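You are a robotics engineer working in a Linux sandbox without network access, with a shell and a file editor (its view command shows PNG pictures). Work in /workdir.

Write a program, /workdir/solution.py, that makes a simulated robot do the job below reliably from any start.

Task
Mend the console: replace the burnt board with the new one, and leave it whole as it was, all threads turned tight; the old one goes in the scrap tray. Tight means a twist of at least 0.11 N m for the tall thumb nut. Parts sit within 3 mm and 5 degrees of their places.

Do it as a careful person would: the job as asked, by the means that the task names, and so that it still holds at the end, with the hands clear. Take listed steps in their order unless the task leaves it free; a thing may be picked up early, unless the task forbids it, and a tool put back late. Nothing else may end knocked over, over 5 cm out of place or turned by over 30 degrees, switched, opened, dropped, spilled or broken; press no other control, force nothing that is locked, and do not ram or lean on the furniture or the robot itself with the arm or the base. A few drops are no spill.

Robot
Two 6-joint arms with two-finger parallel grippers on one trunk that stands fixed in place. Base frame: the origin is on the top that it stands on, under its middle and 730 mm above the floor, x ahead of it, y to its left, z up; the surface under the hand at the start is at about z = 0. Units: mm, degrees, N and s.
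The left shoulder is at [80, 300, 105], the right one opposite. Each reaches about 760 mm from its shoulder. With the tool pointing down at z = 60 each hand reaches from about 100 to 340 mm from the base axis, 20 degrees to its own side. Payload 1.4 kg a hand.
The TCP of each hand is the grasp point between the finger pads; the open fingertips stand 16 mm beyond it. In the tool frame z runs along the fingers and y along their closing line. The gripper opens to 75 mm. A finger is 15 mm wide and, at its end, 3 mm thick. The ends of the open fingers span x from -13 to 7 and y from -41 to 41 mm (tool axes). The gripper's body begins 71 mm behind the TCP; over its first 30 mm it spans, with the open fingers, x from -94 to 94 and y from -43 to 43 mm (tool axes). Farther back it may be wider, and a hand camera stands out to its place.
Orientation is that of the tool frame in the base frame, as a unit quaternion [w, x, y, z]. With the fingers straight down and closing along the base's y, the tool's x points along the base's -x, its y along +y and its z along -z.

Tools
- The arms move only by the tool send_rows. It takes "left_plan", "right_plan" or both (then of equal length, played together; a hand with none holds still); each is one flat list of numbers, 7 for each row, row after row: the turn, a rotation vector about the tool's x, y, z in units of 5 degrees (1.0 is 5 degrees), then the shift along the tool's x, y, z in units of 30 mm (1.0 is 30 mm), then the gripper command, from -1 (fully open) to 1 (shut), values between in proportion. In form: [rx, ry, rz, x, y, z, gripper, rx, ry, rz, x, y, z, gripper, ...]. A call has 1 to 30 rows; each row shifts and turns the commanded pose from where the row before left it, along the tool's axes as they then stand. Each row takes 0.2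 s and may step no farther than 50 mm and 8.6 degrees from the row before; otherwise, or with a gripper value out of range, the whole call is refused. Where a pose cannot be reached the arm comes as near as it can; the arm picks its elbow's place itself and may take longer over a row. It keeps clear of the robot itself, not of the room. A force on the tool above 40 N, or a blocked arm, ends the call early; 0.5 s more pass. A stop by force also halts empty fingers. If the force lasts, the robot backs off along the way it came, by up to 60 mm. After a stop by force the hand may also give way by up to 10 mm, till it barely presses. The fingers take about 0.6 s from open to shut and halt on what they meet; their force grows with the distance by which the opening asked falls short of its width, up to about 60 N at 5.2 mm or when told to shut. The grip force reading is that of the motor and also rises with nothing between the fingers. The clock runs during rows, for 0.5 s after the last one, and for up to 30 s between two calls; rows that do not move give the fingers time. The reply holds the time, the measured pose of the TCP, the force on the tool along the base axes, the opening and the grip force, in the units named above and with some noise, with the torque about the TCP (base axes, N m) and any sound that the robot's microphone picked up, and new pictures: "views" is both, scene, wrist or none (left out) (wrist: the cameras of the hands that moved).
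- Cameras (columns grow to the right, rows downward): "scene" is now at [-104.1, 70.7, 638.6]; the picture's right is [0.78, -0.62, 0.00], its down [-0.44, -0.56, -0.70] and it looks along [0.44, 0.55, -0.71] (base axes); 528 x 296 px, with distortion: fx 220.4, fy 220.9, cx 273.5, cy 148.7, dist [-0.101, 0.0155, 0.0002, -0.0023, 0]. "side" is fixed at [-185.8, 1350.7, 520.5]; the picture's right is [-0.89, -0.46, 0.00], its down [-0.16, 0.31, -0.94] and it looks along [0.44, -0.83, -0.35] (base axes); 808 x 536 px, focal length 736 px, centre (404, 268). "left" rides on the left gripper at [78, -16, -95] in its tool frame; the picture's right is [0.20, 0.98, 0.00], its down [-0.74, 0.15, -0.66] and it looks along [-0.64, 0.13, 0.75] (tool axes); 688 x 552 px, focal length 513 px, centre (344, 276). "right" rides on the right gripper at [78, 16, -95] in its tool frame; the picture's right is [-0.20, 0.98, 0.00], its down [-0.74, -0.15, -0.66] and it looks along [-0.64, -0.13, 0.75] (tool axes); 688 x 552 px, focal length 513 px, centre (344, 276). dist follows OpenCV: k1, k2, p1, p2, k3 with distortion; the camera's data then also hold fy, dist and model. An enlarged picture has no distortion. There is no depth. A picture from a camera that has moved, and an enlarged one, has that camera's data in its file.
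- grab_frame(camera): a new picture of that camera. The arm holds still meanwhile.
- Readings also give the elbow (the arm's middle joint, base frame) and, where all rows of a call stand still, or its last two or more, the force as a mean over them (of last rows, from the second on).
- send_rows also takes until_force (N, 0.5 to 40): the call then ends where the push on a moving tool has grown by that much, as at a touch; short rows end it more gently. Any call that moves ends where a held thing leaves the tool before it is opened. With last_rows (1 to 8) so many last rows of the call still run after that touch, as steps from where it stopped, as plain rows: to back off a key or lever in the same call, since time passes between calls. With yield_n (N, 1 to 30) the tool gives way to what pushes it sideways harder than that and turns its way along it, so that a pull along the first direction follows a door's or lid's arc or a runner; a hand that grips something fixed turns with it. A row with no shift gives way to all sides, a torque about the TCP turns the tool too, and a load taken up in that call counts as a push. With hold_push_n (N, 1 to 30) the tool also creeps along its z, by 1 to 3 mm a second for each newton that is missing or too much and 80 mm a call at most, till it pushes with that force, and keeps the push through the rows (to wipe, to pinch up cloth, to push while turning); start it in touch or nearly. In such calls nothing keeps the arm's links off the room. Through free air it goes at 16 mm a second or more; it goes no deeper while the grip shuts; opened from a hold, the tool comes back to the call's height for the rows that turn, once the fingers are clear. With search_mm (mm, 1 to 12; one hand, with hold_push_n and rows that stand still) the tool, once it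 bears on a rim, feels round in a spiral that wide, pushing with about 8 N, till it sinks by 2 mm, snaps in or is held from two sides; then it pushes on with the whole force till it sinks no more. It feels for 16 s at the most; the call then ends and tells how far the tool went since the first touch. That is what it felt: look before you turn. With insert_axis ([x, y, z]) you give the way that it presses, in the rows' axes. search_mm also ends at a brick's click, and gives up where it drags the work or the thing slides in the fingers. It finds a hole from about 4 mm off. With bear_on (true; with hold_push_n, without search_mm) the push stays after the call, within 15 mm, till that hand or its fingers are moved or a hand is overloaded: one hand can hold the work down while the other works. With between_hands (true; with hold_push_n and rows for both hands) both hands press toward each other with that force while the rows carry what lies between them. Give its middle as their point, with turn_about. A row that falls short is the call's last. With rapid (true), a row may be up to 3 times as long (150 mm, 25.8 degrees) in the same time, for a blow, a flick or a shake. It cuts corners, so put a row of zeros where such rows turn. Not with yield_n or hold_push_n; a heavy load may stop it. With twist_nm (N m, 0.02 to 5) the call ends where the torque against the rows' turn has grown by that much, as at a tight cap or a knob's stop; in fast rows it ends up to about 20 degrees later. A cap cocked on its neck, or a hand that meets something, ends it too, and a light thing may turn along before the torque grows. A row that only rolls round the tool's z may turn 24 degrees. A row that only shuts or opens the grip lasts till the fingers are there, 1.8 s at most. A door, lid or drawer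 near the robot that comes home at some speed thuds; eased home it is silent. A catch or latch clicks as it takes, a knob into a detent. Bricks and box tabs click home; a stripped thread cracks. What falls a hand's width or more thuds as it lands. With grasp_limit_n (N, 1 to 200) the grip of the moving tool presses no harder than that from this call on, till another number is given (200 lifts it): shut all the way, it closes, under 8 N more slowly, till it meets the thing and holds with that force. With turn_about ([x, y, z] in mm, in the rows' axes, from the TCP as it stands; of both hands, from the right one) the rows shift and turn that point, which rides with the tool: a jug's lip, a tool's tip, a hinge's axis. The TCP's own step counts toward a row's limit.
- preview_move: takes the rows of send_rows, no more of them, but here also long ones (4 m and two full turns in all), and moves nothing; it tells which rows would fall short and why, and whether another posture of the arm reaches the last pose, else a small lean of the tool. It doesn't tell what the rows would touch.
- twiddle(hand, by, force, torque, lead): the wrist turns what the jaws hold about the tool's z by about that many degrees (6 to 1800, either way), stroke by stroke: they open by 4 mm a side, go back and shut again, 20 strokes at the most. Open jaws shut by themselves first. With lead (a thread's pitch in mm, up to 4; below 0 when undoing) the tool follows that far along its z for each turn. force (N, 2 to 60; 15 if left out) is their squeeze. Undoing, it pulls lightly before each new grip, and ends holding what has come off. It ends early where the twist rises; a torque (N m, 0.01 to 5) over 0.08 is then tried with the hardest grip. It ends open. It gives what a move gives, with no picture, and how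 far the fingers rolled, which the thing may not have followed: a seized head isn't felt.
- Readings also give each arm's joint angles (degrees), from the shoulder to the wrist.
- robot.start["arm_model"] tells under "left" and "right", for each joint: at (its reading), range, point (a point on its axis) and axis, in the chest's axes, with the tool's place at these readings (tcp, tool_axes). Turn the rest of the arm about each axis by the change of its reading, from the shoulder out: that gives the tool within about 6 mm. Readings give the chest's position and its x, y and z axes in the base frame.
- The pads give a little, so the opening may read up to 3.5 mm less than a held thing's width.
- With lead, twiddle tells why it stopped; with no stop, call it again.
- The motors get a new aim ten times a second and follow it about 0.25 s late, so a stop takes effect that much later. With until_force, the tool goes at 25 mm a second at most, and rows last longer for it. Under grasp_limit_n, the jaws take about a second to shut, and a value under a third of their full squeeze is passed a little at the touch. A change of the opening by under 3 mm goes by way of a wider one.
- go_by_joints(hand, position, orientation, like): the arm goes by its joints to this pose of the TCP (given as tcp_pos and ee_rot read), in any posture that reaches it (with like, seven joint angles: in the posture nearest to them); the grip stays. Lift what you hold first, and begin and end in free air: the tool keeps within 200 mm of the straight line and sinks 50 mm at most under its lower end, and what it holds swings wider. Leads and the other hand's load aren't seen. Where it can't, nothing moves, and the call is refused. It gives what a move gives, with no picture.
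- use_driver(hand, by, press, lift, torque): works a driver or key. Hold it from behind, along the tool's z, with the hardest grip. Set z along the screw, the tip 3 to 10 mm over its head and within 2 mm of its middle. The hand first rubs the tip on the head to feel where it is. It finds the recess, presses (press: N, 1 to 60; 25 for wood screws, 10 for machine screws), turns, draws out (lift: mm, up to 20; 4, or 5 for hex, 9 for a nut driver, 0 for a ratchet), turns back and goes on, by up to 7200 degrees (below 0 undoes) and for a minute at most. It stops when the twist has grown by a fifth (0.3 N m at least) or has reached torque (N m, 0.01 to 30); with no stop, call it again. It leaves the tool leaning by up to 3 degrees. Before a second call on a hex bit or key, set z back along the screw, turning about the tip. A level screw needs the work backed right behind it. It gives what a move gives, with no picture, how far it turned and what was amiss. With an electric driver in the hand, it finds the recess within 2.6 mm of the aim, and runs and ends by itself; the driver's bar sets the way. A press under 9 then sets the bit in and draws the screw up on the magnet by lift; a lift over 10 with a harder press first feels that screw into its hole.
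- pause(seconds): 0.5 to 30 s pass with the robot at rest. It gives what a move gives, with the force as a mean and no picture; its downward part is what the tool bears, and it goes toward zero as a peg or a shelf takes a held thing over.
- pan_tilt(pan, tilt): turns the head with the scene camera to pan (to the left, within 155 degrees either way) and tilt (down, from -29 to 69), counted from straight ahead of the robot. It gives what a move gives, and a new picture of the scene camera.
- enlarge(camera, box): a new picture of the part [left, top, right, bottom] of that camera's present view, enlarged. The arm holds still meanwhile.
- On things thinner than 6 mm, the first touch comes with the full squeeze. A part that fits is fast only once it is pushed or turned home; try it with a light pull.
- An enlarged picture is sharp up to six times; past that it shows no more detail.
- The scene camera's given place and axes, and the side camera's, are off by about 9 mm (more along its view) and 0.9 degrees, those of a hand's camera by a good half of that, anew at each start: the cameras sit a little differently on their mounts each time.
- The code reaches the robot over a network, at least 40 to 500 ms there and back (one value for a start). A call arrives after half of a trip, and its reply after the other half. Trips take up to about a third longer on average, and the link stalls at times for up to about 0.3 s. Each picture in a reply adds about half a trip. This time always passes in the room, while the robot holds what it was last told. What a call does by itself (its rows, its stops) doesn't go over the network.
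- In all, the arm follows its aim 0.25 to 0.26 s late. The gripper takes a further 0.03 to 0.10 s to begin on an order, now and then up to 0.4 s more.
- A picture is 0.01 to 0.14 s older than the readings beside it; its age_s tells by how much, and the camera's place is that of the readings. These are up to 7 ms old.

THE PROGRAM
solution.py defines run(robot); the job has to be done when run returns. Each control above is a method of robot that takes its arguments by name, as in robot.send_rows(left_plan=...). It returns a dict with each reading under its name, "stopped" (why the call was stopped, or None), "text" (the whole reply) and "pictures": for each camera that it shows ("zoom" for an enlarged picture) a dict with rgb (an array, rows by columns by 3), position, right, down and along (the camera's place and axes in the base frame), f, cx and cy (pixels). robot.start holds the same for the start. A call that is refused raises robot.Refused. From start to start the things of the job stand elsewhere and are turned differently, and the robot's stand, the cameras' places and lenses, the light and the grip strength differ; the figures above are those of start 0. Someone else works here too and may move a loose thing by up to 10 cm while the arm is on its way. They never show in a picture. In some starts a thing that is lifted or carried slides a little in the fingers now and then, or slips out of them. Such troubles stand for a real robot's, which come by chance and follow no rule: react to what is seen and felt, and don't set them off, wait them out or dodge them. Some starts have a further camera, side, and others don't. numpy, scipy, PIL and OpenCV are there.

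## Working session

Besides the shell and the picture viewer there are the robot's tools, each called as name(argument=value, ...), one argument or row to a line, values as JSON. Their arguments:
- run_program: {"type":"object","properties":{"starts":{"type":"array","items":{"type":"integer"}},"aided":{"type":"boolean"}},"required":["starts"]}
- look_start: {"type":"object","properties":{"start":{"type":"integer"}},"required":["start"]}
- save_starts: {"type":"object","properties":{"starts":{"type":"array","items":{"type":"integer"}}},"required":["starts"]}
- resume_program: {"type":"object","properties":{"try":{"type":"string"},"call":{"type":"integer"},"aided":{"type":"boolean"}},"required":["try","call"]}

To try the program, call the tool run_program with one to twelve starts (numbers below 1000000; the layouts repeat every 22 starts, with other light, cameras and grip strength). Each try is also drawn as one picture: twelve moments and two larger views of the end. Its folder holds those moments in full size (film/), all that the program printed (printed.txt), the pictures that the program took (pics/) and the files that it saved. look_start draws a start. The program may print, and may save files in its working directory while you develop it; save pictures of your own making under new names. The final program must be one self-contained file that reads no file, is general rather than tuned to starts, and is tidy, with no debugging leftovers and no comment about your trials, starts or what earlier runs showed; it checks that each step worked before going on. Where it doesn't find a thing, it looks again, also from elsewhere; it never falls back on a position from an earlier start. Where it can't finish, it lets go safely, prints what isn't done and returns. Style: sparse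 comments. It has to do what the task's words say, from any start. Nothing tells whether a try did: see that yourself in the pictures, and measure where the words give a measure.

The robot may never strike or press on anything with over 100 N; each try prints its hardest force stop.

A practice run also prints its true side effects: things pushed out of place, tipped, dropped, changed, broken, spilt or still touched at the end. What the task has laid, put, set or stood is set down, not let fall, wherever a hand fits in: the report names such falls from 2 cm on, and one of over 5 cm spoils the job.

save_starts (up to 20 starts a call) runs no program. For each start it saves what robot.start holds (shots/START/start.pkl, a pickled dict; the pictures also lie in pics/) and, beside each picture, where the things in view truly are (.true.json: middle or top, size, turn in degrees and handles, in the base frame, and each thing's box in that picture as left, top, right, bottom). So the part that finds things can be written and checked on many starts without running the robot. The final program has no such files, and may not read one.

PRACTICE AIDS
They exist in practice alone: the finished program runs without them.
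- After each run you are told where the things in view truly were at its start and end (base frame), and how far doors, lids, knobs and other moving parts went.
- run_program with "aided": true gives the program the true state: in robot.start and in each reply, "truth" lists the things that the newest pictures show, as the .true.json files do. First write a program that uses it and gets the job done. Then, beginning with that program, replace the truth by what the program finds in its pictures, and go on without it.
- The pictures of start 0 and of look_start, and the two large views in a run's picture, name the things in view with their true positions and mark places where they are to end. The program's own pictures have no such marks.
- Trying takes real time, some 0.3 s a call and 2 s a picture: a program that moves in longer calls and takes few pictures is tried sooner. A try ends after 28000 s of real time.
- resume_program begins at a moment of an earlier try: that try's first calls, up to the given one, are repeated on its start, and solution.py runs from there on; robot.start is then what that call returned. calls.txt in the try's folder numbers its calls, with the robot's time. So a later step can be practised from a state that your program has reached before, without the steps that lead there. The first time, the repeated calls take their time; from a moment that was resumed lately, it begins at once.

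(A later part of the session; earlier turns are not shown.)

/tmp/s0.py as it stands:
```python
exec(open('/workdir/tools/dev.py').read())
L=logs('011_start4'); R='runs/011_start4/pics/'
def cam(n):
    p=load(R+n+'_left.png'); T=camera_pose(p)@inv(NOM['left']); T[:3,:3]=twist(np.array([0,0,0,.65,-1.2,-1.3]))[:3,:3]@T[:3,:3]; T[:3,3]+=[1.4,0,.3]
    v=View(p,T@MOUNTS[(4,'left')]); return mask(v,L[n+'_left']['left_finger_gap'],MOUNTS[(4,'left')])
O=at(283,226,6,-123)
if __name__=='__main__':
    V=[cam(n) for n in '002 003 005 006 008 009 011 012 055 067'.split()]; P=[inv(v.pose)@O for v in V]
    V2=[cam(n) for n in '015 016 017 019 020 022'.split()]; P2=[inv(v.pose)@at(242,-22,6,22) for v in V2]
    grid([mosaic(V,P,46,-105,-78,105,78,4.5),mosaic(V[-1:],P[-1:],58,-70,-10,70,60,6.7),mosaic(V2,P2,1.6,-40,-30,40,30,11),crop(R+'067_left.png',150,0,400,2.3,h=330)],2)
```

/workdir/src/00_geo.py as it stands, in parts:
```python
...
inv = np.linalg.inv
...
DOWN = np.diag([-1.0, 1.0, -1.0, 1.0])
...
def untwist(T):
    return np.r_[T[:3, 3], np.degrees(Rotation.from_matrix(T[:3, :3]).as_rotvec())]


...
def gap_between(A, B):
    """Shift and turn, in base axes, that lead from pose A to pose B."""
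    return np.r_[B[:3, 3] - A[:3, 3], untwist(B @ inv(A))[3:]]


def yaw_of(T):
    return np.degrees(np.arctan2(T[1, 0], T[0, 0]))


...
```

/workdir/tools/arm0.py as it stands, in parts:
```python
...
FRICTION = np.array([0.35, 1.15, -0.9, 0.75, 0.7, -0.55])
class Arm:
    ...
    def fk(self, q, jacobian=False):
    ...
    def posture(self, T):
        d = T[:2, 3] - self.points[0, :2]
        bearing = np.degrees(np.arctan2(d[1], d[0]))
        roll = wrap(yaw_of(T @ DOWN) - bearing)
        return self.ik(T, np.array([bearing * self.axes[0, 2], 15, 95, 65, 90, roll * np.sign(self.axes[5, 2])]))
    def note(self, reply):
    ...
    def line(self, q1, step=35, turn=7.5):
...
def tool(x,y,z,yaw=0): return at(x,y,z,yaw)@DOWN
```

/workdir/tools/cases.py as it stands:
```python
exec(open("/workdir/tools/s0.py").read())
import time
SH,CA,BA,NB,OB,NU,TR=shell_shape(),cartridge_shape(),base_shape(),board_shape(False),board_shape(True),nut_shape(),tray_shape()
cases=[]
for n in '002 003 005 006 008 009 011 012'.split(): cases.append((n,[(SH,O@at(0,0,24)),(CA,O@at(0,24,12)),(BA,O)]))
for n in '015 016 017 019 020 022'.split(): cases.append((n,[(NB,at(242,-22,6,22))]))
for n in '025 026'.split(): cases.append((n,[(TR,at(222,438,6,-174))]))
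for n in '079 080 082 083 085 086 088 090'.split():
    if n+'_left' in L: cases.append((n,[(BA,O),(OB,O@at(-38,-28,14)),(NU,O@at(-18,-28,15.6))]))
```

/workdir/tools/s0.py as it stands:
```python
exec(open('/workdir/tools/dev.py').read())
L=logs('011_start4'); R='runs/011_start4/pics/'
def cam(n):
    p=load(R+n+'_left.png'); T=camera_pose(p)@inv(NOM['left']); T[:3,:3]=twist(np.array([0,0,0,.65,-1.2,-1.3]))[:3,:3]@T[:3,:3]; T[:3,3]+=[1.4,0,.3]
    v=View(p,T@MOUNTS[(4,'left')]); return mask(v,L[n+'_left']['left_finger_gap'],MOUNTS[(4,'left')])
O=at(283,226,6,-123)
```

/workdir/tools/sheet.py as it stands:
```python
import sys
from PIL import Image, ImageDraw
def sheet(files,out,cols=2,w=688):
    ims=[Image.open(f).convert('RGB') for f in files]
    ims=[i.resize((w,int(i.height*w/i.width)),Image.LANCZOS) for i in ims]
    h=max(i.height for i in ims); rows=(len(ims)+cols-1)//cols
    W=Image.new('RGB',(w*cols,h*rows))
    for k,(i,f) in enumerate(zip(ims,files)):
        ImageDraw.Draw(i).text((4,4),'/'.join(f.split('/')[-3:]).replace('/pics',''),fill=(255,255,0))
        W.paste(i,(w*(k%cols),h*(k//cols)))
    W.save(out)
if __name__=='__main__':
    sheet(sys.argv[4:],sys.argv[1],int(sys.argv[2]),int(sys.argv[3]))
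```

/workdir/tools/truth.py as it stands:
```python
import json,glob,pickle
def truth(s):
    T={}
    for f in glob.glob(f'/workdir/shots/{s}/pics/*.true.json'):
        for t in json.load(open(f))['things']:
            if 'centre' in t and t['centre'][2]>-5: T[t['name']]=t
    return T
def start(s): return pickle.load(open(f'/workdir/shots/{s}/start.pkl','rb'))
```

```bash
cd /workdir; export OMP_NUM_THREADS=1; cat src/00_geo.py tools/arm0.py > solution.py; cat >> solution.py <<'E'
np.set_printoptions(precision=2,suppress=True,linewidth=200)
F=abs(FRICTION)
def run(robot):
    a=Arm(robot,'left'); rec=[]
    def play(path):
        path=list(path)
        while path:
            rows=[]
            for q in path[:30]:
                step = untwist(inv(a.fk(a.aim)) @ a.fk(q)); rows += [*step[3:] / 5, *step[:3] / 30, -1]; a.aim=q
            path=path[30:]
            a.note(robot.send_rows(left_plan=[float(v) for v in rows],views='none'))
    lead=np.array([F,-F])
    def creep(qt,tag,rows=1):
        e=qt-a.q; s=np.sign(e)*(abs(e)>.04); q0=a.q.copy()
        aim=np.where(s>0,qt+lead[0],np.where(s<0,qt+lead[1],a.aim))
        play([aim]*rows)
        lead[0]=np.where(s>0,a.aim-a.q,lead[0]); lead[1]=np.where(s<0,a.aim-a.q,lead[1])
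        print(tag,'asked',e,'left',qt-a.q,'lead',a.aim-a.q,'err',gap_between(a.fk(qt),a.T))
        rec.append((tag,q0,qt,a.aim.copy(),a.q.copy()))
    for x,y,yaw in [(280,60,20),(240,420,100),(330,480,-40),(400,130,-90)]:
        q=a.posture(tool(x,y,125,yaw)); q0=a.aim.copy()
        up=a.posture(tool(*a.fk(a.aim)[:2,3],130,yaw_of(a.fk(a.aim)@DOWN)))
        play(a.line(up)); play(a.line(q))
        q=a.posture(tool(x,y,95,yaw)); play(a.line(q,15)+[q])
        print('plain',a.aim-a.q,gap_between(a.fk(q),a.T)); l=a.aim-a.q
        lead[0]=np.where(l>0,l,l+1.7*F); lead[1]=np.where(l<0,l,l-1.7*F)
        for k in range(4): creep(q,'hover',2)
        a.note(robot.pause(seconds=1.5)); print('pause',gap_between(a.fk(q),a.T))
        for d in ([1,0],[1,1],[0,0]):
            for k in range(2): creep(a.posture(tool(x+d[0],y+d[1],95,yaw)),f'side{d}',2)
        for z in (90,85,80,70,60): creep(a.posture(tool(x,y,z,yaw)),f'down{z}',2)
        for z in (65,80): creep(a.posture(tool(x,y,z,yaw)),f'up{z}',2)
    pickle.dump(rec,open('rec.pkl','wb'))
E
python3 - <<'E'
import sys; sys.path.insert(0,'tools')
from truth import truth
for s in (0,4):
    print({k:(v['centre'],v.get('turn')) for k,v in truth(s).items()})
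E
```

```text
{'console base': ([401.0, 313.0, 21.0], None), 'new board': ([389.0, 117.0, 14.0], None), 'top shell': ([401.0, 313.0, 47.0], None), 'game cartridge': ([425.0, 312.0, 57.0], None), 'project mat': ([342.0, 361.0, 6.0], None), 'orange t-shirt': ([436.0, -117.0, 32.0], None), 'console leaflet': ([625.0, 384.0, 133.0], None), 'scrap tray': ([267.0, 598.0, 17.0], None)}
{'console base': ([283.0, 226.0, 21.0], None), 'new board': ([242.0, -22.0, 14.0], None), 'top shell': ([283.0, 226.0, 47.0], None), 'game cartridge': ([303.0, 213.0, 57.0], None), 'project mat': ([315.0, 320.0, 6.0], None), 'orange t-shirt': ([386.0, -167.0, 32.0], None), 'console leaflet': ([598.0, 333.0, 133.0], None), 'scrap tray': ([222.0, 438.0, 17.0], None)}
```

run_program(
  starts=[4,26],
)

```text
start 4: the program ran to its end; ended at 95 s after 84 calls; force stops 0; side effects: none; picture: runs/012_start4/film.png
truly, at the start (base frame, mm): console base middle [283.0, 226.0, 21.0], turned -123.0 degrees; new board middle [242.0, -22.0, 14.0], turned 22.0 degrees; top shell middle [283.0, 226.0, 47.0], turned -123.0 degrees; game cartridge middle [303.0, 213.0, 57.0], turned -123.0 degrees; scrap tray top [222.0, 438.0, 10.0], turned -174.0 degrees; project mat middle [315.0, 320.0, 6.0], turned -90.0 degrees; orange t-shirt middle [386.0, -167.0, 32.0], its own corners (two of the hem, then the upper outer ends) [[390.0, -246.0, 1.0], [382.0, -174.0, 1.0], [484.0, -118.0, 1.0], [309.0, -222.0, 1.0]], the middle of its top edge [408.0, -83.0, 5.0], 20% lying open; console leaflet middle [598.0, 333.0, 133.0], turned -91.0 degrees; scrap tray middle [222.0, 438.0, 17.0], turned -174.0 degrees
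truly, at the end (base frame, mm): console base middle [283.0, 226.0, 21.0], turned -123.0 degrees; new board middle [242.0, -22.0, 14.0], turned 22.0 degrees; top shell middle [283.0, 226.0, 47.0], turned -123.0 degrees; game cartridge middle [303.0, 213.0, 57.0], turned -123.0 degrees; scrap tray top [222.0, 438.0, 10.0], turned -174.0 degrees; orange t-shirt middle [386.0, -167.0, 32.0], its own corners (two of the hem, then the upper outer ends) [[390.0, -246.0, 1.0], [382.0, -174.0, 1.0], [484.0, -118.0, 1.0], [309.0, -222.0, 1.0]], the middle of its top edge [408.0, -83.0, 5.0], 20% lying open; project mat middle [315.0, 320.0, 6.0], turned -90.0 degrees; console leaflet middle [598.0, 333.0, 133.0], turned -91.0 degrees; scrap tray middle [222.0, 438.0, 17.0], turned -174.0 degrees
.13] left [ 0.06 -0.14  0.22 -0.25 -0.01 -0.09] lead [-0.18 -1.41 -1.33  0.98  0.5   0.33] err [0.   0.4  0.1  0.08 0.08 0.16]
pause [0.1  0.4  0.5  0.08 0.08 0.16]
side[1, 0] asked [-0.01  0.07 -0.01 -0.2  -0.01 -0.16] left [ 0.11 -0.07  0.   -0.07 -0.03  0.24] lead [-0.05  0.9  -1.23 -0.02  0.48 -0.32] err [ 0.3   0.9  -0.4   0.08  0.08 -0.16]
side[1, 0] asked [ 0.11 -0.07  0.   -0.07 -0.03  0.24] left [-0.21  0.1  -0.02  0.01 -0.06  0.11] lead [ 0.3  -1.31 -1.25 -0.01  0.44  0.43] err [-0.5  -1.1   0.6   0.   -0.16 -0.32]
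side[1, 1] asked [-0.33 -0.03  0.18 -0.06 -0.06 -0.02] left [ 0.05 -0.06  0.22 -0.13  0.24  0.03] lead [-0.2  -1.34  0.3  -0.14 -0.47  0.48] err [ 0.1  -0.5   0.4  -0.24  0.08  0.  ]
side[1, 1] asked [ 0.05 -0.06  0.22 -0.13  0.24  0.03] left [-0.22  0.11 -0.46  0.09  0.05 -0.22] lead [ 0.08 -1.2  -0.16 -0.06  0.55  0.23] err [-2.2  -0.6  -1.2   0.08  0.24  0.  ]
side[0, 0] asked [-0.02  0.03 -0.34  0.05  0.05 -0.02] left [ 0.03 -0.03 -0.05 -0.17  0.04  0.03] lead [ 0.14 -1.26 -1.37  0.81  0.58  0.27] err [-0.7   0.6  -0.3   0.08  0.24  0.  ]
side[0, 0] asked [ 0.03 -0.03 -0.05 -0.17  0.04  0.03] left [ 0.07 -0.03  0.1  -0.04 -0.   -0.01] lead [ 0.17 -1.26 -1.28 -0.1   0.55  0.24] err [0.4  0.3  0.2  0.   0.   0.08]
down90 asked [ 0.07 -0.02  1.22 -1.17 -0.   -0.01] left [-0.01  0.06  0.68 -0.26 -0.01 -0.01] lead [ 0.07 -1.18  0.51 -0.36  0.54  0.24] err [ 1.5  -1.    3.2  -0.24 -0.41  0.  ]
down85 asked [-0.01  0.1   1.76 -1.38 -0.01 -0.01] left [-0.06 -0.12  0.62 -0.42 -0.05 -0.06] lead [ 0.02  0.77  1.14 -0.78  0.49  0.19] err [ 0.6  -0.7   1.9   0.   -0.16  0.  ]
down80 asked [-0.06 -0.07  1.67 -1.53 -0.05 -0.06] left [ 0.16  0.02 -0.41  0.33  0.11 -0.01] lead [-0.04 -1.17  0.72 -0.46 -0.35 -0.33] err [-0.1   0.9  -1.7  -0.08  0.08  0.16]
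down70 asked [ 0.16  0.21  1.59 -1.85  0.11 -0.01] left [ 0.03  0.12 -0.34  0.17 -0.    0.01] lead [ 0.09  0.89  0.38 -0.29  0.58 -0.31] err [-0.6  0.6 -0.7  0.   0.   0. ]
down60 asked [ 0.03  0.39  1.53 -1.98 -0.    0.01] left [-0.07  0.26 -0.06  0.01 -0.04 -0.  ] lead [-0.    1.15  0.32 -0.28  0.54 -0.32] err [-0.2  -0.3   1.4  -0.08 -0.24 -0.08]
up65 asked [-0.07  0.11 -0.98  1.08 -0.04 -0.  ] left [ 0.09 -0.08 -0.12  0.21  0.11 -0.06] lead [ 0.05  1.07 -1.39  1.02 -0.24 -0.37] err [ 0.3   0.1  -1.1  -0.08  0.08  0.16]
up80 asked [ 0.09 -0.39 -3.07  3.47  0.11 -0.06] left [-0.08 -0.11 -0.37  0.35 -0.02 -0.  ] lead [ 0.01 -1.28 -1.77  1.38  0.56 -0.33] err [-0.4  -0.3  -2.3   0.08  0.08 -0.08]

start 26: the program ran to its end; ended at 95 s after 84 calls; force stops 0; side effects: none; picture: runs/012_start26/film.png
truly, at the start (base frame, mm): console base middle [283.0, 226.0, 21.0], turned -123.0 degrees; new board middle [242.0, -22.0, 14.0], turned 22.0 degrees; top shell middle [283.0, 226.0, 47.0], turned -123.0 degrees; game cartridge middle [303.0, 213.0, 57.0], turned -123.0 degrees; scrap tray top [222.0, 438.0, 10.0], turned -174.0 degrees; project mat middle [315.0, 320.0, 6.0], turned -90.0 degrees; orange t-shirt middle [386.0, -167.0, 32.0], its own corners (two of the hem, then the upper outer ends) [[390.0, -246.0, 1.0], [382.0, -174.0, 1.0], [484.0, -118.0, 1.0], [309.0, -222.0, 1.0]], the middle of its top edge [408.0, -83.0, 5.0], 20% lying open; console leaflet middle [598.0, 333.0, 133.0], turned -91.0 degrees; scrap tray middle [222.0, 438.0, 17.0], turned -174.0 degrees
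truly, at the end (base frame, mm): console base middle [283.0, 226.0, 21.0], turned -123.0 degrees; new board middle [242.0, -22.0, 14.0], turned 22.0 degrees; top shell middle [283.0, 226.0, 47.0], turned -123.0 degrees; game cartridge middle [303.0, 213.0, 57.0], turned -123.0 degrees; scrap tray top [222.0, 438.0, 10.0], turned -174.0 degrees; orange t-shirt middle [386.0, -167.0, 32.0], its own corners (two of the hem, then the upper outer ends) [[390.0, -246.0, 1.0], [382.0, -174.0, 1.0], [484.0, -118.0, 1.0], [309.0, -222.0, 1.0]], the middle of its top edge [408.0, -83.0, 5.0], 20% lying open; project mat middle [315.0, 320.0, 6.0], turned -90.0 degrees; console leaflet middle [598.0, 333.0, 133.0], turned -91.0 degrees; scrap tray middle [222.0, 438.0, 17.0], turned -174.0 degrees
1.12 -0.81 -0.09 -0.1 ] lead [-0.25 -1.7  -0.42  0.46  0.66  0.51] err [ 1.3  -0.1   3.8   0.   -0.16  0.16]
pause [ 1.2  -0.1   4.2   0.   -0.16  0.32]
side[1, 0] asked [-0.01  0.07  0.85 -0.75 -0.09 -0.32] left [-0.07 -0.02 -0.38  0.1   0.05 -0.16] lead [-0.3   1.02 -0.14 -0.27 -0.28 -0.7 ] err [-1.4   0.1  -1.7   0.08  0.24  0.08]
side[1, 0] asked [-0.07 -0.02 -0.38  0.1   0.05 -0.16] left [-0.04 -0.02 -0.34  0.16 -0.14 -0.03] lead [-0.38  1.01 -0.76  0.62  0.52 -0.73] err [-0.6   0.5  -1.5   0.24  0.08  0.  ]
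side[1, 1] asked [-0.16 -0.16 -0.14  0.09 -0.14 -0.15] left [-0.13 -0.05 -0.11 -0.13  0.06  0.04] lead [-0.51 -1.75 -0.87  0.49 -0.23 -0.69] err [-1.3  -0.4  -0.7   0.08  0.24 -0.16]
side[1, 1] asked [-0.13 -0.05 -0.11 -0.13  0.06  0.04] left [-0.1   0.28 -0.05  0.01 -0.07 -0.02] lead [-0.62 -1.46 -0.92 -0.25  0.46 -0.75] err [-0.3  -0.4   1.6  -0.08 -0.24 -0.08]
side[0, 0] asked [ 0.09  0.2   0.07 -0.03 -0.07  0.18] left [-0.39  0.09  0.03  0.    0.01 -0.24] lead [-0.04  1.11 -0.11 -0.22 -0.22  0.37] err [-1.2  -2.4   0.7  -0.08 -0.08 -0.16]
side[0, 0] asked [-0.39  0.09  0.03  0.    0.01 -0.24] left [ 0.05  0.08  0.01  0.16 -0.04 -0.11] lead [-0.57  1.19 -0.14 -0.07 -0.27 -0.8 ] err [ 0.7  -0.    0.5  -0.08 -0.24  0.16]
down90 asked [ 0.05  0.09  1.12 -0.97 -0.04 -0.11] left [ 0.05 -0.    0.58 -0.16  0.1   0.38] lead [ 0.01  1.19  0.47 -0.41 -0.12 -0.43] err [ 1.8  -0.9   2.3  -0.32 -0.32 -0.32]
down85 asked [ 0.05  0.03  1.66 -1.28  0.1   0.38] left [-0.01  0.04 -0.22  0.03 -0.04  0.31] lead [ 0.    1.2   0.25 -0.38  0.42  0.68] err [-0.4   0.5  -0.6   0.08  0.08 -0.32]
down80 asked [-0.01  0.1   0.83 -1.07 -0.04  0.31] left [-0.17 -0.27  0.72 -0.42 -0.09 -0.31] lead [-0.16  0.92  0.96 -0.79 -0.21  0.38] err [ 0.5  -1.5   1.4   0.08 -0.08  0.16]
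down70 asked [-0.17 -0.08  2.71 -2.6  -0.09 -0.31] left [ 0.11  0.02 -0.23 -0.01  0.05 -0.19] lead [-0.46 -1.44  0.74 -0.8  -0.16 -0.61] err [-0.8   1.1  -0.8   0.08  0.24  0.32]
down60 asked [ 0.11  0.29  1.65 -2.15  0.05 -0.19] left [ 0.04  0.19 -0.38  0.35 -0.1   0.35] lead [ 0.04  1.11  0.36 -0.45  0.32 -0.26] err [ 0.4   0.6  -0.4   0.   -0.16 -0.32]
up65 asked [ 0.04  0.04 -1.3   1.42 -0.1   0.35] left [ 0.01 -0.2  -0.06  0.47 -0.03  0.17] lead [ 0.05  0.9  -0.98  0.96 -0.19  0.55] err [ 1.5  -0.7  -1.7  -0.08 -0.24 -0.16]
up80 asked [ 0.01 -0.52 -3.01  3.73 -0.03  0.17] left [ 0.07 -0.37  0.75 -0.43  0.01  0.24] lead [ 0.12 -1.82 -0.23  0.53 -0.14  0.79] err [ 1.5  -0.3   0.8   0.    0.   -0.16]
```

```bash
cd /workdir; sed -n 1,40p runs/012_start26/printed.txt; ls -la --time-style=full-iso runs/012_start4 runs/012_start26
```

```text
plain [-0.04 -0.77  0.34 -0.67  0.46  0.5 ] [-2.2   0.1  -2.1   0.39  1.12 -0.53]
hover asked [-0.04 -0.77  0.34 -0.67  0.46  0.5 ] left [ 0.03 -0.68  0.05  0.14  0.21  0.12] lead [ 0.03 -1.44  0.39 -0.53  0.67  0.62] err [ 0.2  -0.7  -3.3   0.15  0.49 -0.08]
hover asked [ 0.03 -0.68  0.05  0.14  0.21  0.12] left [ 0.04  0.12 -0.14  0.24 -0.1   0.12] lead [ 0.04 -1.33  0.26  0.84  0.56  0.74] err [ 0.6   0.2  -0.1  -0.07 -0.25 -0.08]
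hover asked [ 0.04  0.12 -0.14  0.24 -0.1   0.12] left [ 0.03 -0.02 -0.07  0.15  0.05 -0.13] lead [ 0.03  1.17 -1.26  1.   -0.68  0.61] err [ 0.3  -0.3  -0.4  -0.11 -0.02  0.15]
hover asked [ 0.03 -0.02 -0.07  0.15  0.05 -0.13] left [ 0.14  0.01 -0.11  0.13 -0.1  -0.02] lead [ 0.14  1.2  -1.37  1.13  0.46 -0.45] err [ 0.8   0.7  -0.5   0.02 -0.11  0.15]
pause [ 0.9   0.6  -0.4   0.02 -0.11  0.15]
side[1, 0] asked [ 0.03  0.17 -0.29  0.17 -0.1  -0.13] left [-0.03 -0.03 -0.02 -0.22  0.09  0.18] lead [ 0.08  1.14 -1.39  0.91 -0.59 -0.27] err [-1.1   0.5  -0.1   0.07  0.25 -0.19]
side[1, 0] asked [-0.03 -0.03 -0.02 -0.22  0.09  0.18] left [-0.08 -0.01 -0.01 -0.02 -0.15  0.  ] lead [ 0.02  1.16 -1.37 -0.56  0.32  0.62] err [-0.2   0.1  -0.2   0.13 -0.09 -0.08]
side[1, 1] asked [-0.21 -0.16  0.18 -0.07 -0.15 -0.12] left [-0.12  0.22  0.13  0.05  0.04 -0.03] lead [-0.15 -1.11  0.39 -0.51 -0.56 -0.3 ] err [ 0.1  -1.1   1.7  -0.3  -0.29 -0.08]
side[1, 1] asked [-0.12  0.22  0.13  0.05  0.04 -0.03] left [ 0.04  0.24 -0.51 -0.01  0.09  0.01] lead [-0.11  1.38 -0.12  0.9  -0.5  -0.26] err [-1.8   1.5  -0.7   0.07  0.25  0.04]
side[0, 0] asked [ 0.28  0.22 -0.48 -0.02  0.09  0.25] left [-0.28 -0.08 -0.09 -0.36 -0.09  0.03] lead [ 0.27  1.3  -1.47  0.56  0.23  0.64] err [-2.5   0.4  -0.7   0.41  0.31 -0.3 ]
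side[0, 0] asked [-0.28 -0.08 -0.09 -0.36 -0.09  0.03] left [ 0.02  0.31  0.03 -0.2   0.14 -0.  ] lead [-0.1  -0.8  -1.44 -0.71 -0.42  0.61] err [-0.7   0.2   1.9  -0.23 -0.04  0.04]
down90 asked [ 0.02  0.42  1.03 -1.31  0.14 -0.  ] left [ 0.    0.04  0.35  0.24  0.07 -0.02] lead [-0.11  1.34  0.23 -0.47  0.3   0.6 ] err [ 1.9  -1.9   1.6  -0.5  -0.44  0.04]
down85 asked [ 0.    0.17  1.32 -0.86  0.07 -0.02] left [-0.07 -0.12 -0.    0.01 -0.06  0.02] lead [-0.18  1.22  0.23 -0.46  0.25  0.64] err [-0.2  -0.1  -0.7   0.11  0.02 -0.08]
down80 asked [-0.07  0.03  0.94 -1.09 -0.06  0.02] left [-0.22 -0.    0.13  0.02  0.13 -0.12] lead [-0.32  1.19  0.36 -0.44 -0.29  0.49] err [-0.6  -1.7   0.6  -0.23 -0.04 -0.08]
down70 asked [-0.22  0.37  1.95 -2.17  0.13 -0.12] left [-0.07 -0.38  0.37 -0.45 -0.03 -0.09] lead [-0.38  0.84  0.73 -0.89  0.22 -0.39] err [-0.4  -0.1  -0.4   0.3   0.29  0.04]
down60 asked [-0.07  0.07  2.1  -2.63 -0.03 -0.09] left [-0.01  0.04 -0.17  0.03 -0.05 -0.05] lead [-0.4   0.88  0.56 -0.86  0.2  -0.44] err [-0.5   0.5  -0.5   0.11  0.02  0.04]
up65 asked [-0.01 -0.19 -1.03  1.12 -0.05 -0.05] left [-0.04 -0.07  0.44 -0.32  0.07 -0.07] lead [-0.43 -0.87 -1.01  0.58 -0.21 -0.51] err [ 0.3  -0.9   1.5  -0.11 -0.02  0.04]
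up80 asked [-0.04 -0.66 -2.26  2.96  0.07 -0.07] left [ 0.04 -0.03  0.09 -0.08  0.    0.01] lead [-0.36 -0.91 -0.92  0.5   0.22 -0.5 ] err [0.2  0.1  0.2  0.   0.   0.04]
plain [-0.57 -0.08  0.71 -0.65 -0.84 -0.71] [0.5  0.5  2.3  0.6  0.54 0.14]
hover asked [-0.57 -0.08  0.71 -0.65 -0.84 -0.71] left [ 0.02 -0.14  0.58 -0.2  -0.02  0.12] lead [-0.54 -0.22  1.29 -0.86 -0.85 -0.59] err [ 1.2   1.4   1.9   0.18 -0.15 -0.1 ]
hover asked [ 0.02 -0.14  0.58 -0.2  -0.02  0.12] left [ 0.13 -0.08 -0.48  0.47  0.26 -0.  ] lead [-0.44 -0.3   0.82 -0.39 -0.57  0.22] err [ 0.   -0.4  -2.2  -0.24 -0.1   0.14]
hover asked [ 0.13 -0.08 -0.48  0.47  0.26 -0.  ] left [-0.12 -0.09 -0.21  0.31  0.1   0.06] lead [-0.09 -0.39 -1.03  0.93  0.45  0.28] err [ 0.6  -0.4  -1.2  -0.07 -0.09 -0.18]
hover asked [-0.12 -0.09 -0.21  0.31  0.1   0.06] left [ 0.22 -0.07 -0.06  0.03  0.12  0.07] lead [-0.33 -0.46 -1.09  0.96  0.57  0.29] err [-0.4   0.3  -0.4  -0.16 -0.01  0.14]
pause [-0.3   0.5  -0.2  -0.07 -0.09  0.14]
side[1, 0] asked [ 0.39  0.13 -0.17  0.03  0.1   0.24] left [ 0.13 -0.96 -0.09 -0.07  0.12  0.22] lead [ 0.04  0.91 -1.18  0.88  0.68  0.51] err [-0.9  -0.5  -3.5  -0.88  0.74 -0.1 ]
side[1, 0] asked [ 0.13 -0.96 -0.09 -0.07  0.12  0.22] left [ 0.08 -0.51  0.18  0.08 -0.19 -0.05] lead [ 0.11 -0.97 -1.01 -0.31  0.49  0.46] err [ 0.3   1.4  -1.2  -0.03  0.32  0.14]
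side[1, 1] asked [-0.1  -0.36  0.04  0.06 -0.19 -0.23] left [ 0.11  0.2  -0.16 -0.07  0.03 -0.01] lead [-0.21 -0.77  0.66  0.89 -0.82 -0.61] err [-0.9  -0.4   0.1  -0.    0.    0.14]
side[1, 1] asked [ 0.11  0.2  -0.16 -0.07  0.03 -0.01] left [-0.06 -0.39 -0.01 -0.09  0.07  0.13] lead [ 0.06  0.52 -1.02 -0.4  -0.78 -0.46] err [-0.2  -0.7  -1.3  -0.35  0.29 -0.18]
side[0, 0] asked [-0.05 -0.71  0.26 -0.05  0.07  0.14] left [ 0.17 -0.08  0.06 -0.02 -0.12  0.04] lead [-0.04 -0.85  0.72 -0.42  0.37  0.5 ] err [-0.5   0.9  -0.1   0.07  0.09  0.14]
side[0, 0] asked [ 0.17 -0.08  0.06 -0.02 -0.12  0.04] left [-0.01  0.18 -0.27  0.01  0.1   0.07] lead [ 0.04 -0.67  0.45 -0.39 -0.72  0.53] err [-0.7  -1.1  -0.4  -0.16 -0.01 -0.1 ]
down90 asked [-0.01  0.33  0.74 -1.16  0.1   0.07] left [ 0.12  0.32  0.24 -0.43 -0.02  0.12] lead [ 0.17  0.84  0.69 -0.85  0.35  0.61] err [-0.8   0.    2.2   0.09 -0.07 -0.02]
down85 asked [ 0.12  0.5   1.24 -1.61 -0.02  0.12] left [-0.03 -0.2   0.24 -0.17 -0.1  -0.02] lead [ 0.01  0.64  0.93 -1.02  0.28  0.59] err [ 0.2   0.4   0.3  -0.01  0.16 -0.02]
down80 asked [-0.03  0.    1.22 -1.35 -0.1  -0.02] left [ 0.14  0.01 -0.17  0.27  0.21 -0.08] lead [ 0.18  0.65  0.77 -0.75 -0.51  0.53] err [ 0.4   0.2  -0.6  -0.06 -0.25  0.23]
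down70 asked [ 0.14  0.49  1.74 -2.11  0.21 -0.08] left [ 0.25  0.04 -0.17 -0.02  0.03  0.44] lead [ 0.26  0.68  0.59 -0.77  0.38 -0.17] err [-1.5   0.   -0.5  -0.09  0.07 -0.18]
down60 asked [ 0.25  0.61  1.66 -2.43  0.03  0.44] left [ 0.09  0.13  0.03 -0.21  0.11  0.09] lead [ 0.35  0.81  0.62 -0.99  0.46  0.68] err [-0.5  -0.4   0.7  -0.16 -0.01 -0.02]
up65 asked [ 0.09 -0.17 -0.88  1.    0.11  0.09] left [-0.08 -0.08 -0.04  0.01  0.02 -0.21] lead [ 0.27 -0.75 -1.05  0.9   0.4   0.48] err [ 0.2  -0.4  -0.4  -0.09  0.07  0.14]
up80 asked [-0.08 -0.83 -2.87  3.59  0.02 -0.21] left [-0.12  0.08 -0.1   0.23 -0.   -0.24] lead [-0.17 -0.66 -1.15  1.12  0.38 -0.41] err [ 0.8   0.   -0.2   0.18 -0.15  0.14]
plain [ 0.35  0.81  0.62 -0.79  0.18 -0.65] [-1.5   0.6   6.9   0.13 -0.66  0.99]
hover asked [ 0.35  0.81  0.62 -0.79  0.18 -0.65] left [-0.03  0.1   0.14 -0.07  0.14  0.2 ] lead [ 0.32  0.91  0.76 -0.86  0.32 -0.45] err [ 0.7  -0.2   1.   -0.08 -0.22 -0.24]
runs/012_start26:
total 1228
drwxr-xr-x  4 agent agent    4096 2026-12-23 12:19:12.590166485 +0000 .
drwxr-xr-x 14 agent agent    4096 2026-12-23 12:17:17.738171643 +0000 ..
-rw-r--r--  1 agent agent    1648 1970-01-01 00:00:00.000000000 +0000 calls.txt
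drwxr-xr-x  2 agent agent    4096 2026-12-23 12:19:12.582166485 +0000 film
-rw-r--r--  1 agent agent 1179762 1970-01-01 00:00:00.000000000 +0000 film.png
drwxr-xr-x  2 agent agent    4096 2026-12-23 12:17:18.310509693 +0000 pics
-rw-r--r--  1 agent agent   12728 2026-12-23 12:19:03.195354512 +0000 printed.txt
-rw-r--r--  1 agent agent   21243 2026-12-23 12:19:03.200107980 +0000 rec.pkl
-rw-r--r--  1 agent agent    8215 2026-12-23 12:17:17.746822968 +0000 solution.py

runs/012_start4:
total 1328
drwxr-xr-x  4 agent agent    4096 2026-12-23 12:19:12.190166503 +0000 .
drwxr-xr-x 14 agent agent    4096 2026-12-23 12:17:17.738171643 +0000 ..
-rw-r--r--  1 agent agent    1648 1970-01-01 00:00:00.000000000 +0000 calls.txt
drwxr-xr-x  2 agent agent    4096 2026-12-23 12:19:12.178166504 +0000 film
-rw-r--r--  1 agent agent 1285312 1970-01-01 00:00:00.000000000 +0000 film.png
drwxr-xr-x  2 agent agent    4096 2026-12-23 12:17:17.928690734 +0000 pics
-rw-r--r--  1 agent agent   12704 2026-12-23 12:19:02.514166938 +0000 printed.txt
-rw-r--r--  1 agent agent   21243 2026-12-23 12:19:02.519976141 +0000 rec.pkl
-rw-r--r--  1 agent agent    8215 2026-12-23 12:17:17.311833564 +0000 solution.py
```

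```bash
cd /workdir; export OMP_NUM_THREADS=1
python3 - <<'E'
import sys,numpy as np,json,glob; sys.path.insert(0,'tools')
from truth import truth
t=truth(0); print(t['console base'])
for s in range(22):
    t=truth(s); o=''
    for k in ('console base','new board','scrap tray','project mat','orange t-shirt'):
        if k not in t: o+=' '*30; continue
        c=t[k]['centre']; y=[v for kk,v in t[k].items() if 'yaw' in kk or 'turn' in kk]
        o+=f" {k[:3]} {c[0]:4.0f},{c[1]:4.0f} y{(y[0] if y else 0):5.0f} r{np.hypot(c[0]-60,c[1]-300):4.0f} b{np.degrees(np.arctan2(c[1]-300,c[0]-60)):4.0f}|"
    print(f'{s:2d}',o,[k for k in t if k not in('console base','new board','scrap tray','project mat','orange t-shirt','top shell','game cartridge','console leaflet')])
E
python3 tools/sheet.py view/a.png 4 500 $(for s in 0 1 2 3 5 6 7 8 9 10 11 12 13 14 15 16 17 18 19 20; do echo shots/$s/pics/000_scene.png; done)
```

```text
{'name': 'console base', 'centre': [401.0, 313.0, 21.0], 'size': [190.0, 136.0, 29.0], 'yaw': -91.0, 'tilt': 0, 'foot_top_z': [6.0, 35.0]}
 0  con  401, 313 y  -91 r 341 b   2| new  389, 117 y -124 r 376 b -29| scr  267, 598 y  -91 r 363 b  55| pro  342, 361 y  -91 r 289 b  12| ora  436,-117 y    0 r 561 b -48| []
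 1  con  351, 295 y -132 r 291 b  -1| new  444, 133 y  -73 r 419 b -24| scr  312, 520 y  107 r 335 b  41| pro  355, 362 y  -89 r 301 b  12| ora  436,-117 y    0 r 561 b -48| []
 2  con  411, 226 y  -63 r 359 b -12| new  302, -21 y  106 r 402 b -53| scr  285, 505 y  -90 r 304 b  42| pro  365, 270 y  -90 r 306 b  -6| ora  436,-217 y    0 r 639 b -54| []
 3  con  353, 234 y  -72 r 300 b -13| new  318, -76 y  -51 r 456 b -56| scr  269, 498 y  -93 r 288 b  43| pro  338, 260 y  -93 r 281 b  -8| ora  436,-217 y    0 r 639 b -54| []
 4  con  283, 226 y -123 r 235 b -18| new  242, -22 y   22 r 370 b -61| scr  222, 438 y -174 r 213 b  40| pro  315, 320 y  -90 r 256 b   4| ora  386,-167 y    0 r 570 b -55| []
 5  con  333, 244 y -129 r 279 b -12| new  343, -94 y   -5 r 485 b -54| scr  229, 501 y  -91 r 263 b  50| pro  306, 265 y  -91 r 248 b  -8| ora  386,-217 y    0 r 611 b -58| []
 6  con  285, 237 y  -75 r 234 b -16| new  346,-129 y  -54 r 516 b -56| scr  220, 443 y  -89 r 215 b  42| pro  306, 210 y  -89 r 262 b -20| ora  386,-267 y    0 r 654 b -60| []
 7  con  334, 218 y  -86 r 286 b -17| new  296, -82 y  165 r 449 b -58| scr  356, 405 y   97 r 314 b  20| pro  365, 270 y  -90 r 306 b  -6| ora  436,-217 y    0 r 639 b -54| []
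 8  con  318, 242 y  -79 r 264 b -13| new  332, -22 y  -29 r 422 b -50| scr  220, 448 y   78 r 218 b  43| pro  313, 323 y  -90 r 254 b   5| ora  386,-167 y    0 r 570 b -55| []
 9  con  399, 325 y  -90 r 340 b   4| new  333, -13 y  -30 r 415 b -49| scr  254, 434 y  -88 r 236 b  35| pro  342, 202 y  -88 r 299 b -19| ora  436,-267 y    0 r 680 b -56| []
10  con  333, 245 y  -52 r 278 b -11| new  351, -13 y  -24 r 427 b -47| scr  235, 505 y  -90 r 270 b  50| pro  315, 270 y  -90 r 257 b  -7| ora  386,-217 y    0 r 611 b -58| []
11  con  364, 353 y  -75 r 309 b  10| new  236, 167 y  156 r 221 b -37| scr  225, 540 y  -89 r 291 b  55| pro  309, 306 y  -89 r 249 b   1| ora  386,-167 y    0 r 570 b -55| []
12  con  304, 219 y -100 r 257 b -18| new  312,-113 y  -99 r 484 b -59| scr  285, 405 y  -90 r 248 b  25| pro  365, 170 y  -90 r 332 b -23| ora  436,-317 y    0 r 723 b -59| []
13  con  414, 278 y  -91 r 355 b  -4| new  285, 180 y   40 r 255 b -28| scr  277, 492 y   37 r 290 b  42| pro  365, 370 y  -90 r 313 b  13| ora  436,-117 y    0 r 561 b -48| []
14  con  390, 235 y -114 r 336 b -11| new  241, 268 y  155 r 184 b -10| scr  257, 467 y   79 r 258 b  40| pro  365, 370 y  -90 r 313 b  13| ora  436,-117 y    0 r 561 b -48| []
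15  con  429, 298 y  -86 r 369 b  -0| new  259, 167 y  -51 r 239 b -34| scr  261, 324 y   74 r 202 b   7| pro  358, 269 y  -89 r 300 b  -6| ora  436,-217 y    0 r 639 b -54| []
16  con  374, 215 y  -89 r 325 b -15| new  412, -60 y -163 r 503 b -46| scr  250, 404 y  -91 r 217 b  29| pro  327, 168 y  -91 r 298 b -26| ora  435,-317 y    0 r 722 b -59| []
17  con  357, 231 y -128 r 305 b -13| new  401, -15 y -139 r 464 b -43| scr  275, 493 y  -89 r 289 b  42| pro  358, 259 y  -89 r 301 b  -8| ora  436,-217 y    0 r 639 b -54| []
18  con  333, 278 y -127 r 274 b  -5| new  422,  95 y  -53 r 416 b -30| scr  349, 512 y   69 r 358 b  36| pro  365, 370 y  -90 r 313 b  13| ora  436,-117 y    0 r 561 b -48| []
19  con  402, 251 y -124 r 345 b  -8| new  431,  57 y -146 r 443 b -33| scr  329, 488 y  -26 r 328 b  35| pro  365, 370 y  -90 r 313 b  13| ora  436,-117 y    0 r 561 b -48| []
20  con  363, 229 y  -88 r 311 b -13| new  286,-108 y   85 r 466 b -61| scr  201, 244 y  108 r 152 b -22| pro  310, 211 y  -90 r 265 b -20| ora  386,-267 y    0 r 654 b -60| []
21  con  409, 293 y -117 r 349 b  -1| new  463, 127 y -116 r 439 b -23| scr  285, 505 y  -90 r 304 b  42| pro  365, 270 y  -90 r 306 b  -6| ora  436,-217 y    0 r 639 b -54| []
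```

View /workdir/view/a.png

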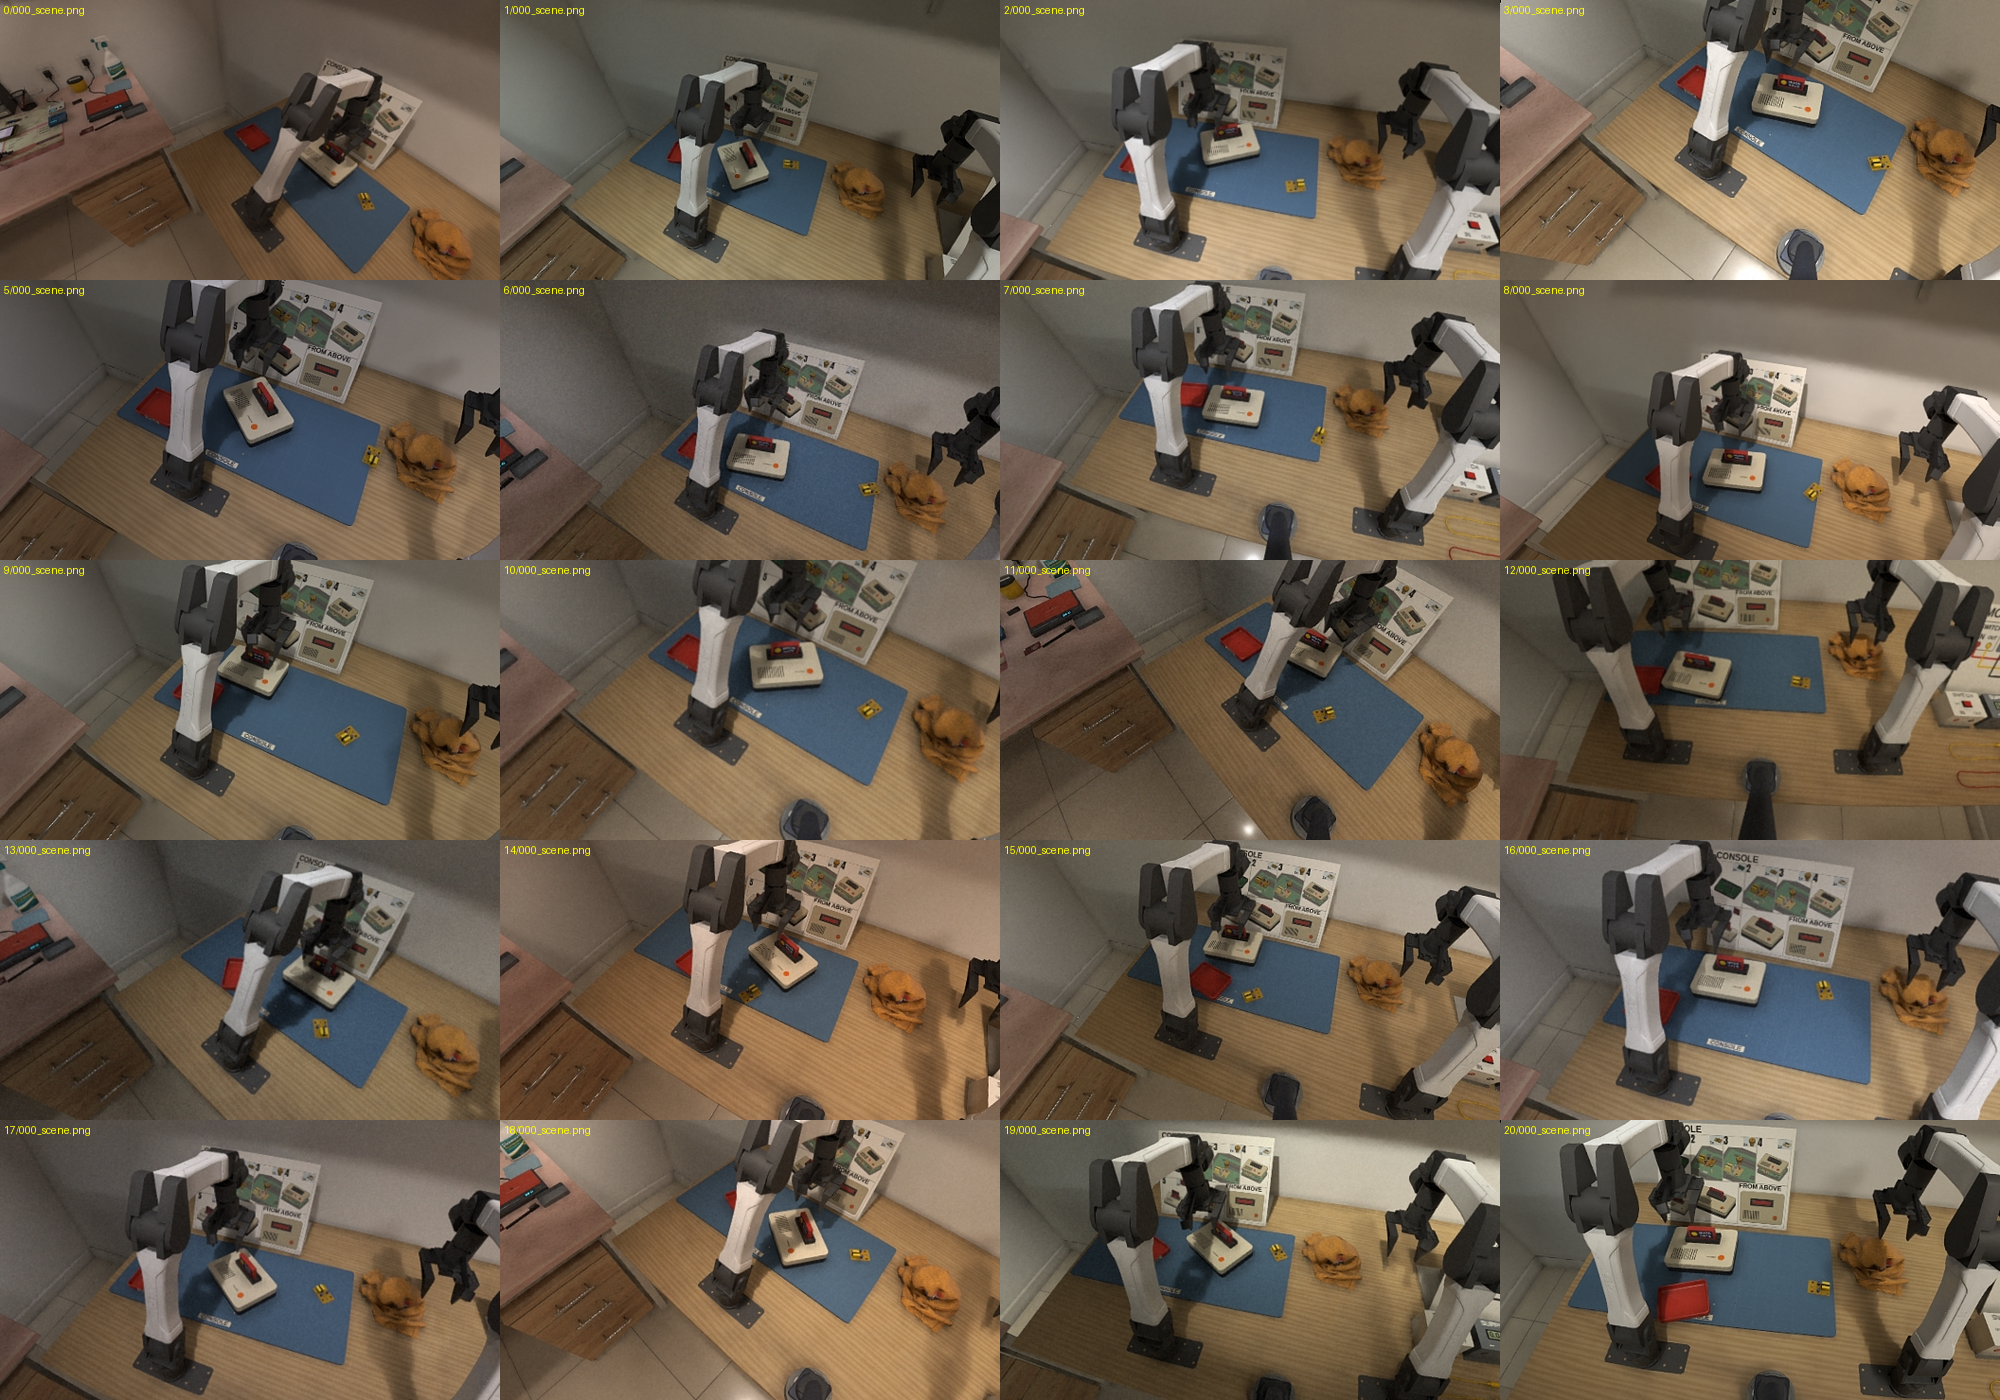

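```bash
cd /workdir; export OMP_NUM_THREADS=1; cat src/00_geo.py tools/arm0.py > solution.py; cat >> solution.py <<'E'
np.set_printoptions(precision=2,suppress=True,linewidth=200)
F=abs(FRICTION)
def run(robot):
    a=Arm(robot,'left'); rec=[]
    def play(path,tag=None,qt=None):
        path=list(path)
        while path:
            rows=[]
            for q in path[:30]:
                step = untwist(inv(a.fk(a.aim)) @ a.fk(q)); rows += [*step[3:] / 5, *step[:3] / 30, -1]; a.aim=q
            path=path[30:]
            a.note(robot.send_rows(left_plan=[float(v) for v in rows],views='none'))
        if tag:
            r=a.reply
            print(tag,'left',qt-a.q,'lead',a.aim-a.q,'err',gap_between(a.fk(qt),a.T)[:3],'F',r['left_ft_force'],r['left_moment'])
            rec.append((tag,qt,a.aim.copy(),a.q.copy(),{k:v for k,v in r.items() if k.startswith('left')}))
    for x,y,yaw in [(330,480,-40)]:
        q=a.posture(tool(x,y,125,yaw))
        play(a.line(q))
        P=lambda z:a.posture(tool(x,y,z,yaw))
        play(a.line(P(80),15))
        for k in range(5):
            play([P(80)]); play([P(z) for z in (75,70,65,60)],'a fast',P(60))
        for k in range(4):
            play([P(80)]); play([P(z) for z in np.linspace(72,60,13)],'a slow',P(60))
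        for k in range(4): play([P(60)],'zero',P(60))
        for amp in (0.9,1.15):
          for k in range(3):
            play([P(80)+(k-1)*2*F]); 
            zs=np.linspace(76,60,17); play([P(z)+(-1)**(i//2)*amp*FRICTION for i,z in enumerate(zs[:-1])]+[P(60)],f'b{amp}',P(60))
        play([P(90)])
        for z in np.arange(80,55,-2.): play([P(z+1),P(z)],'c',P(z))
        for d in np.arange(0,14,1.): qq=a.posture(tool(x,y+d,56,yaw)); play([qq],'d',qq)
    pickle.dump(rec,open('rec.pkl','wb'))
E
```

```text
(no output)
```

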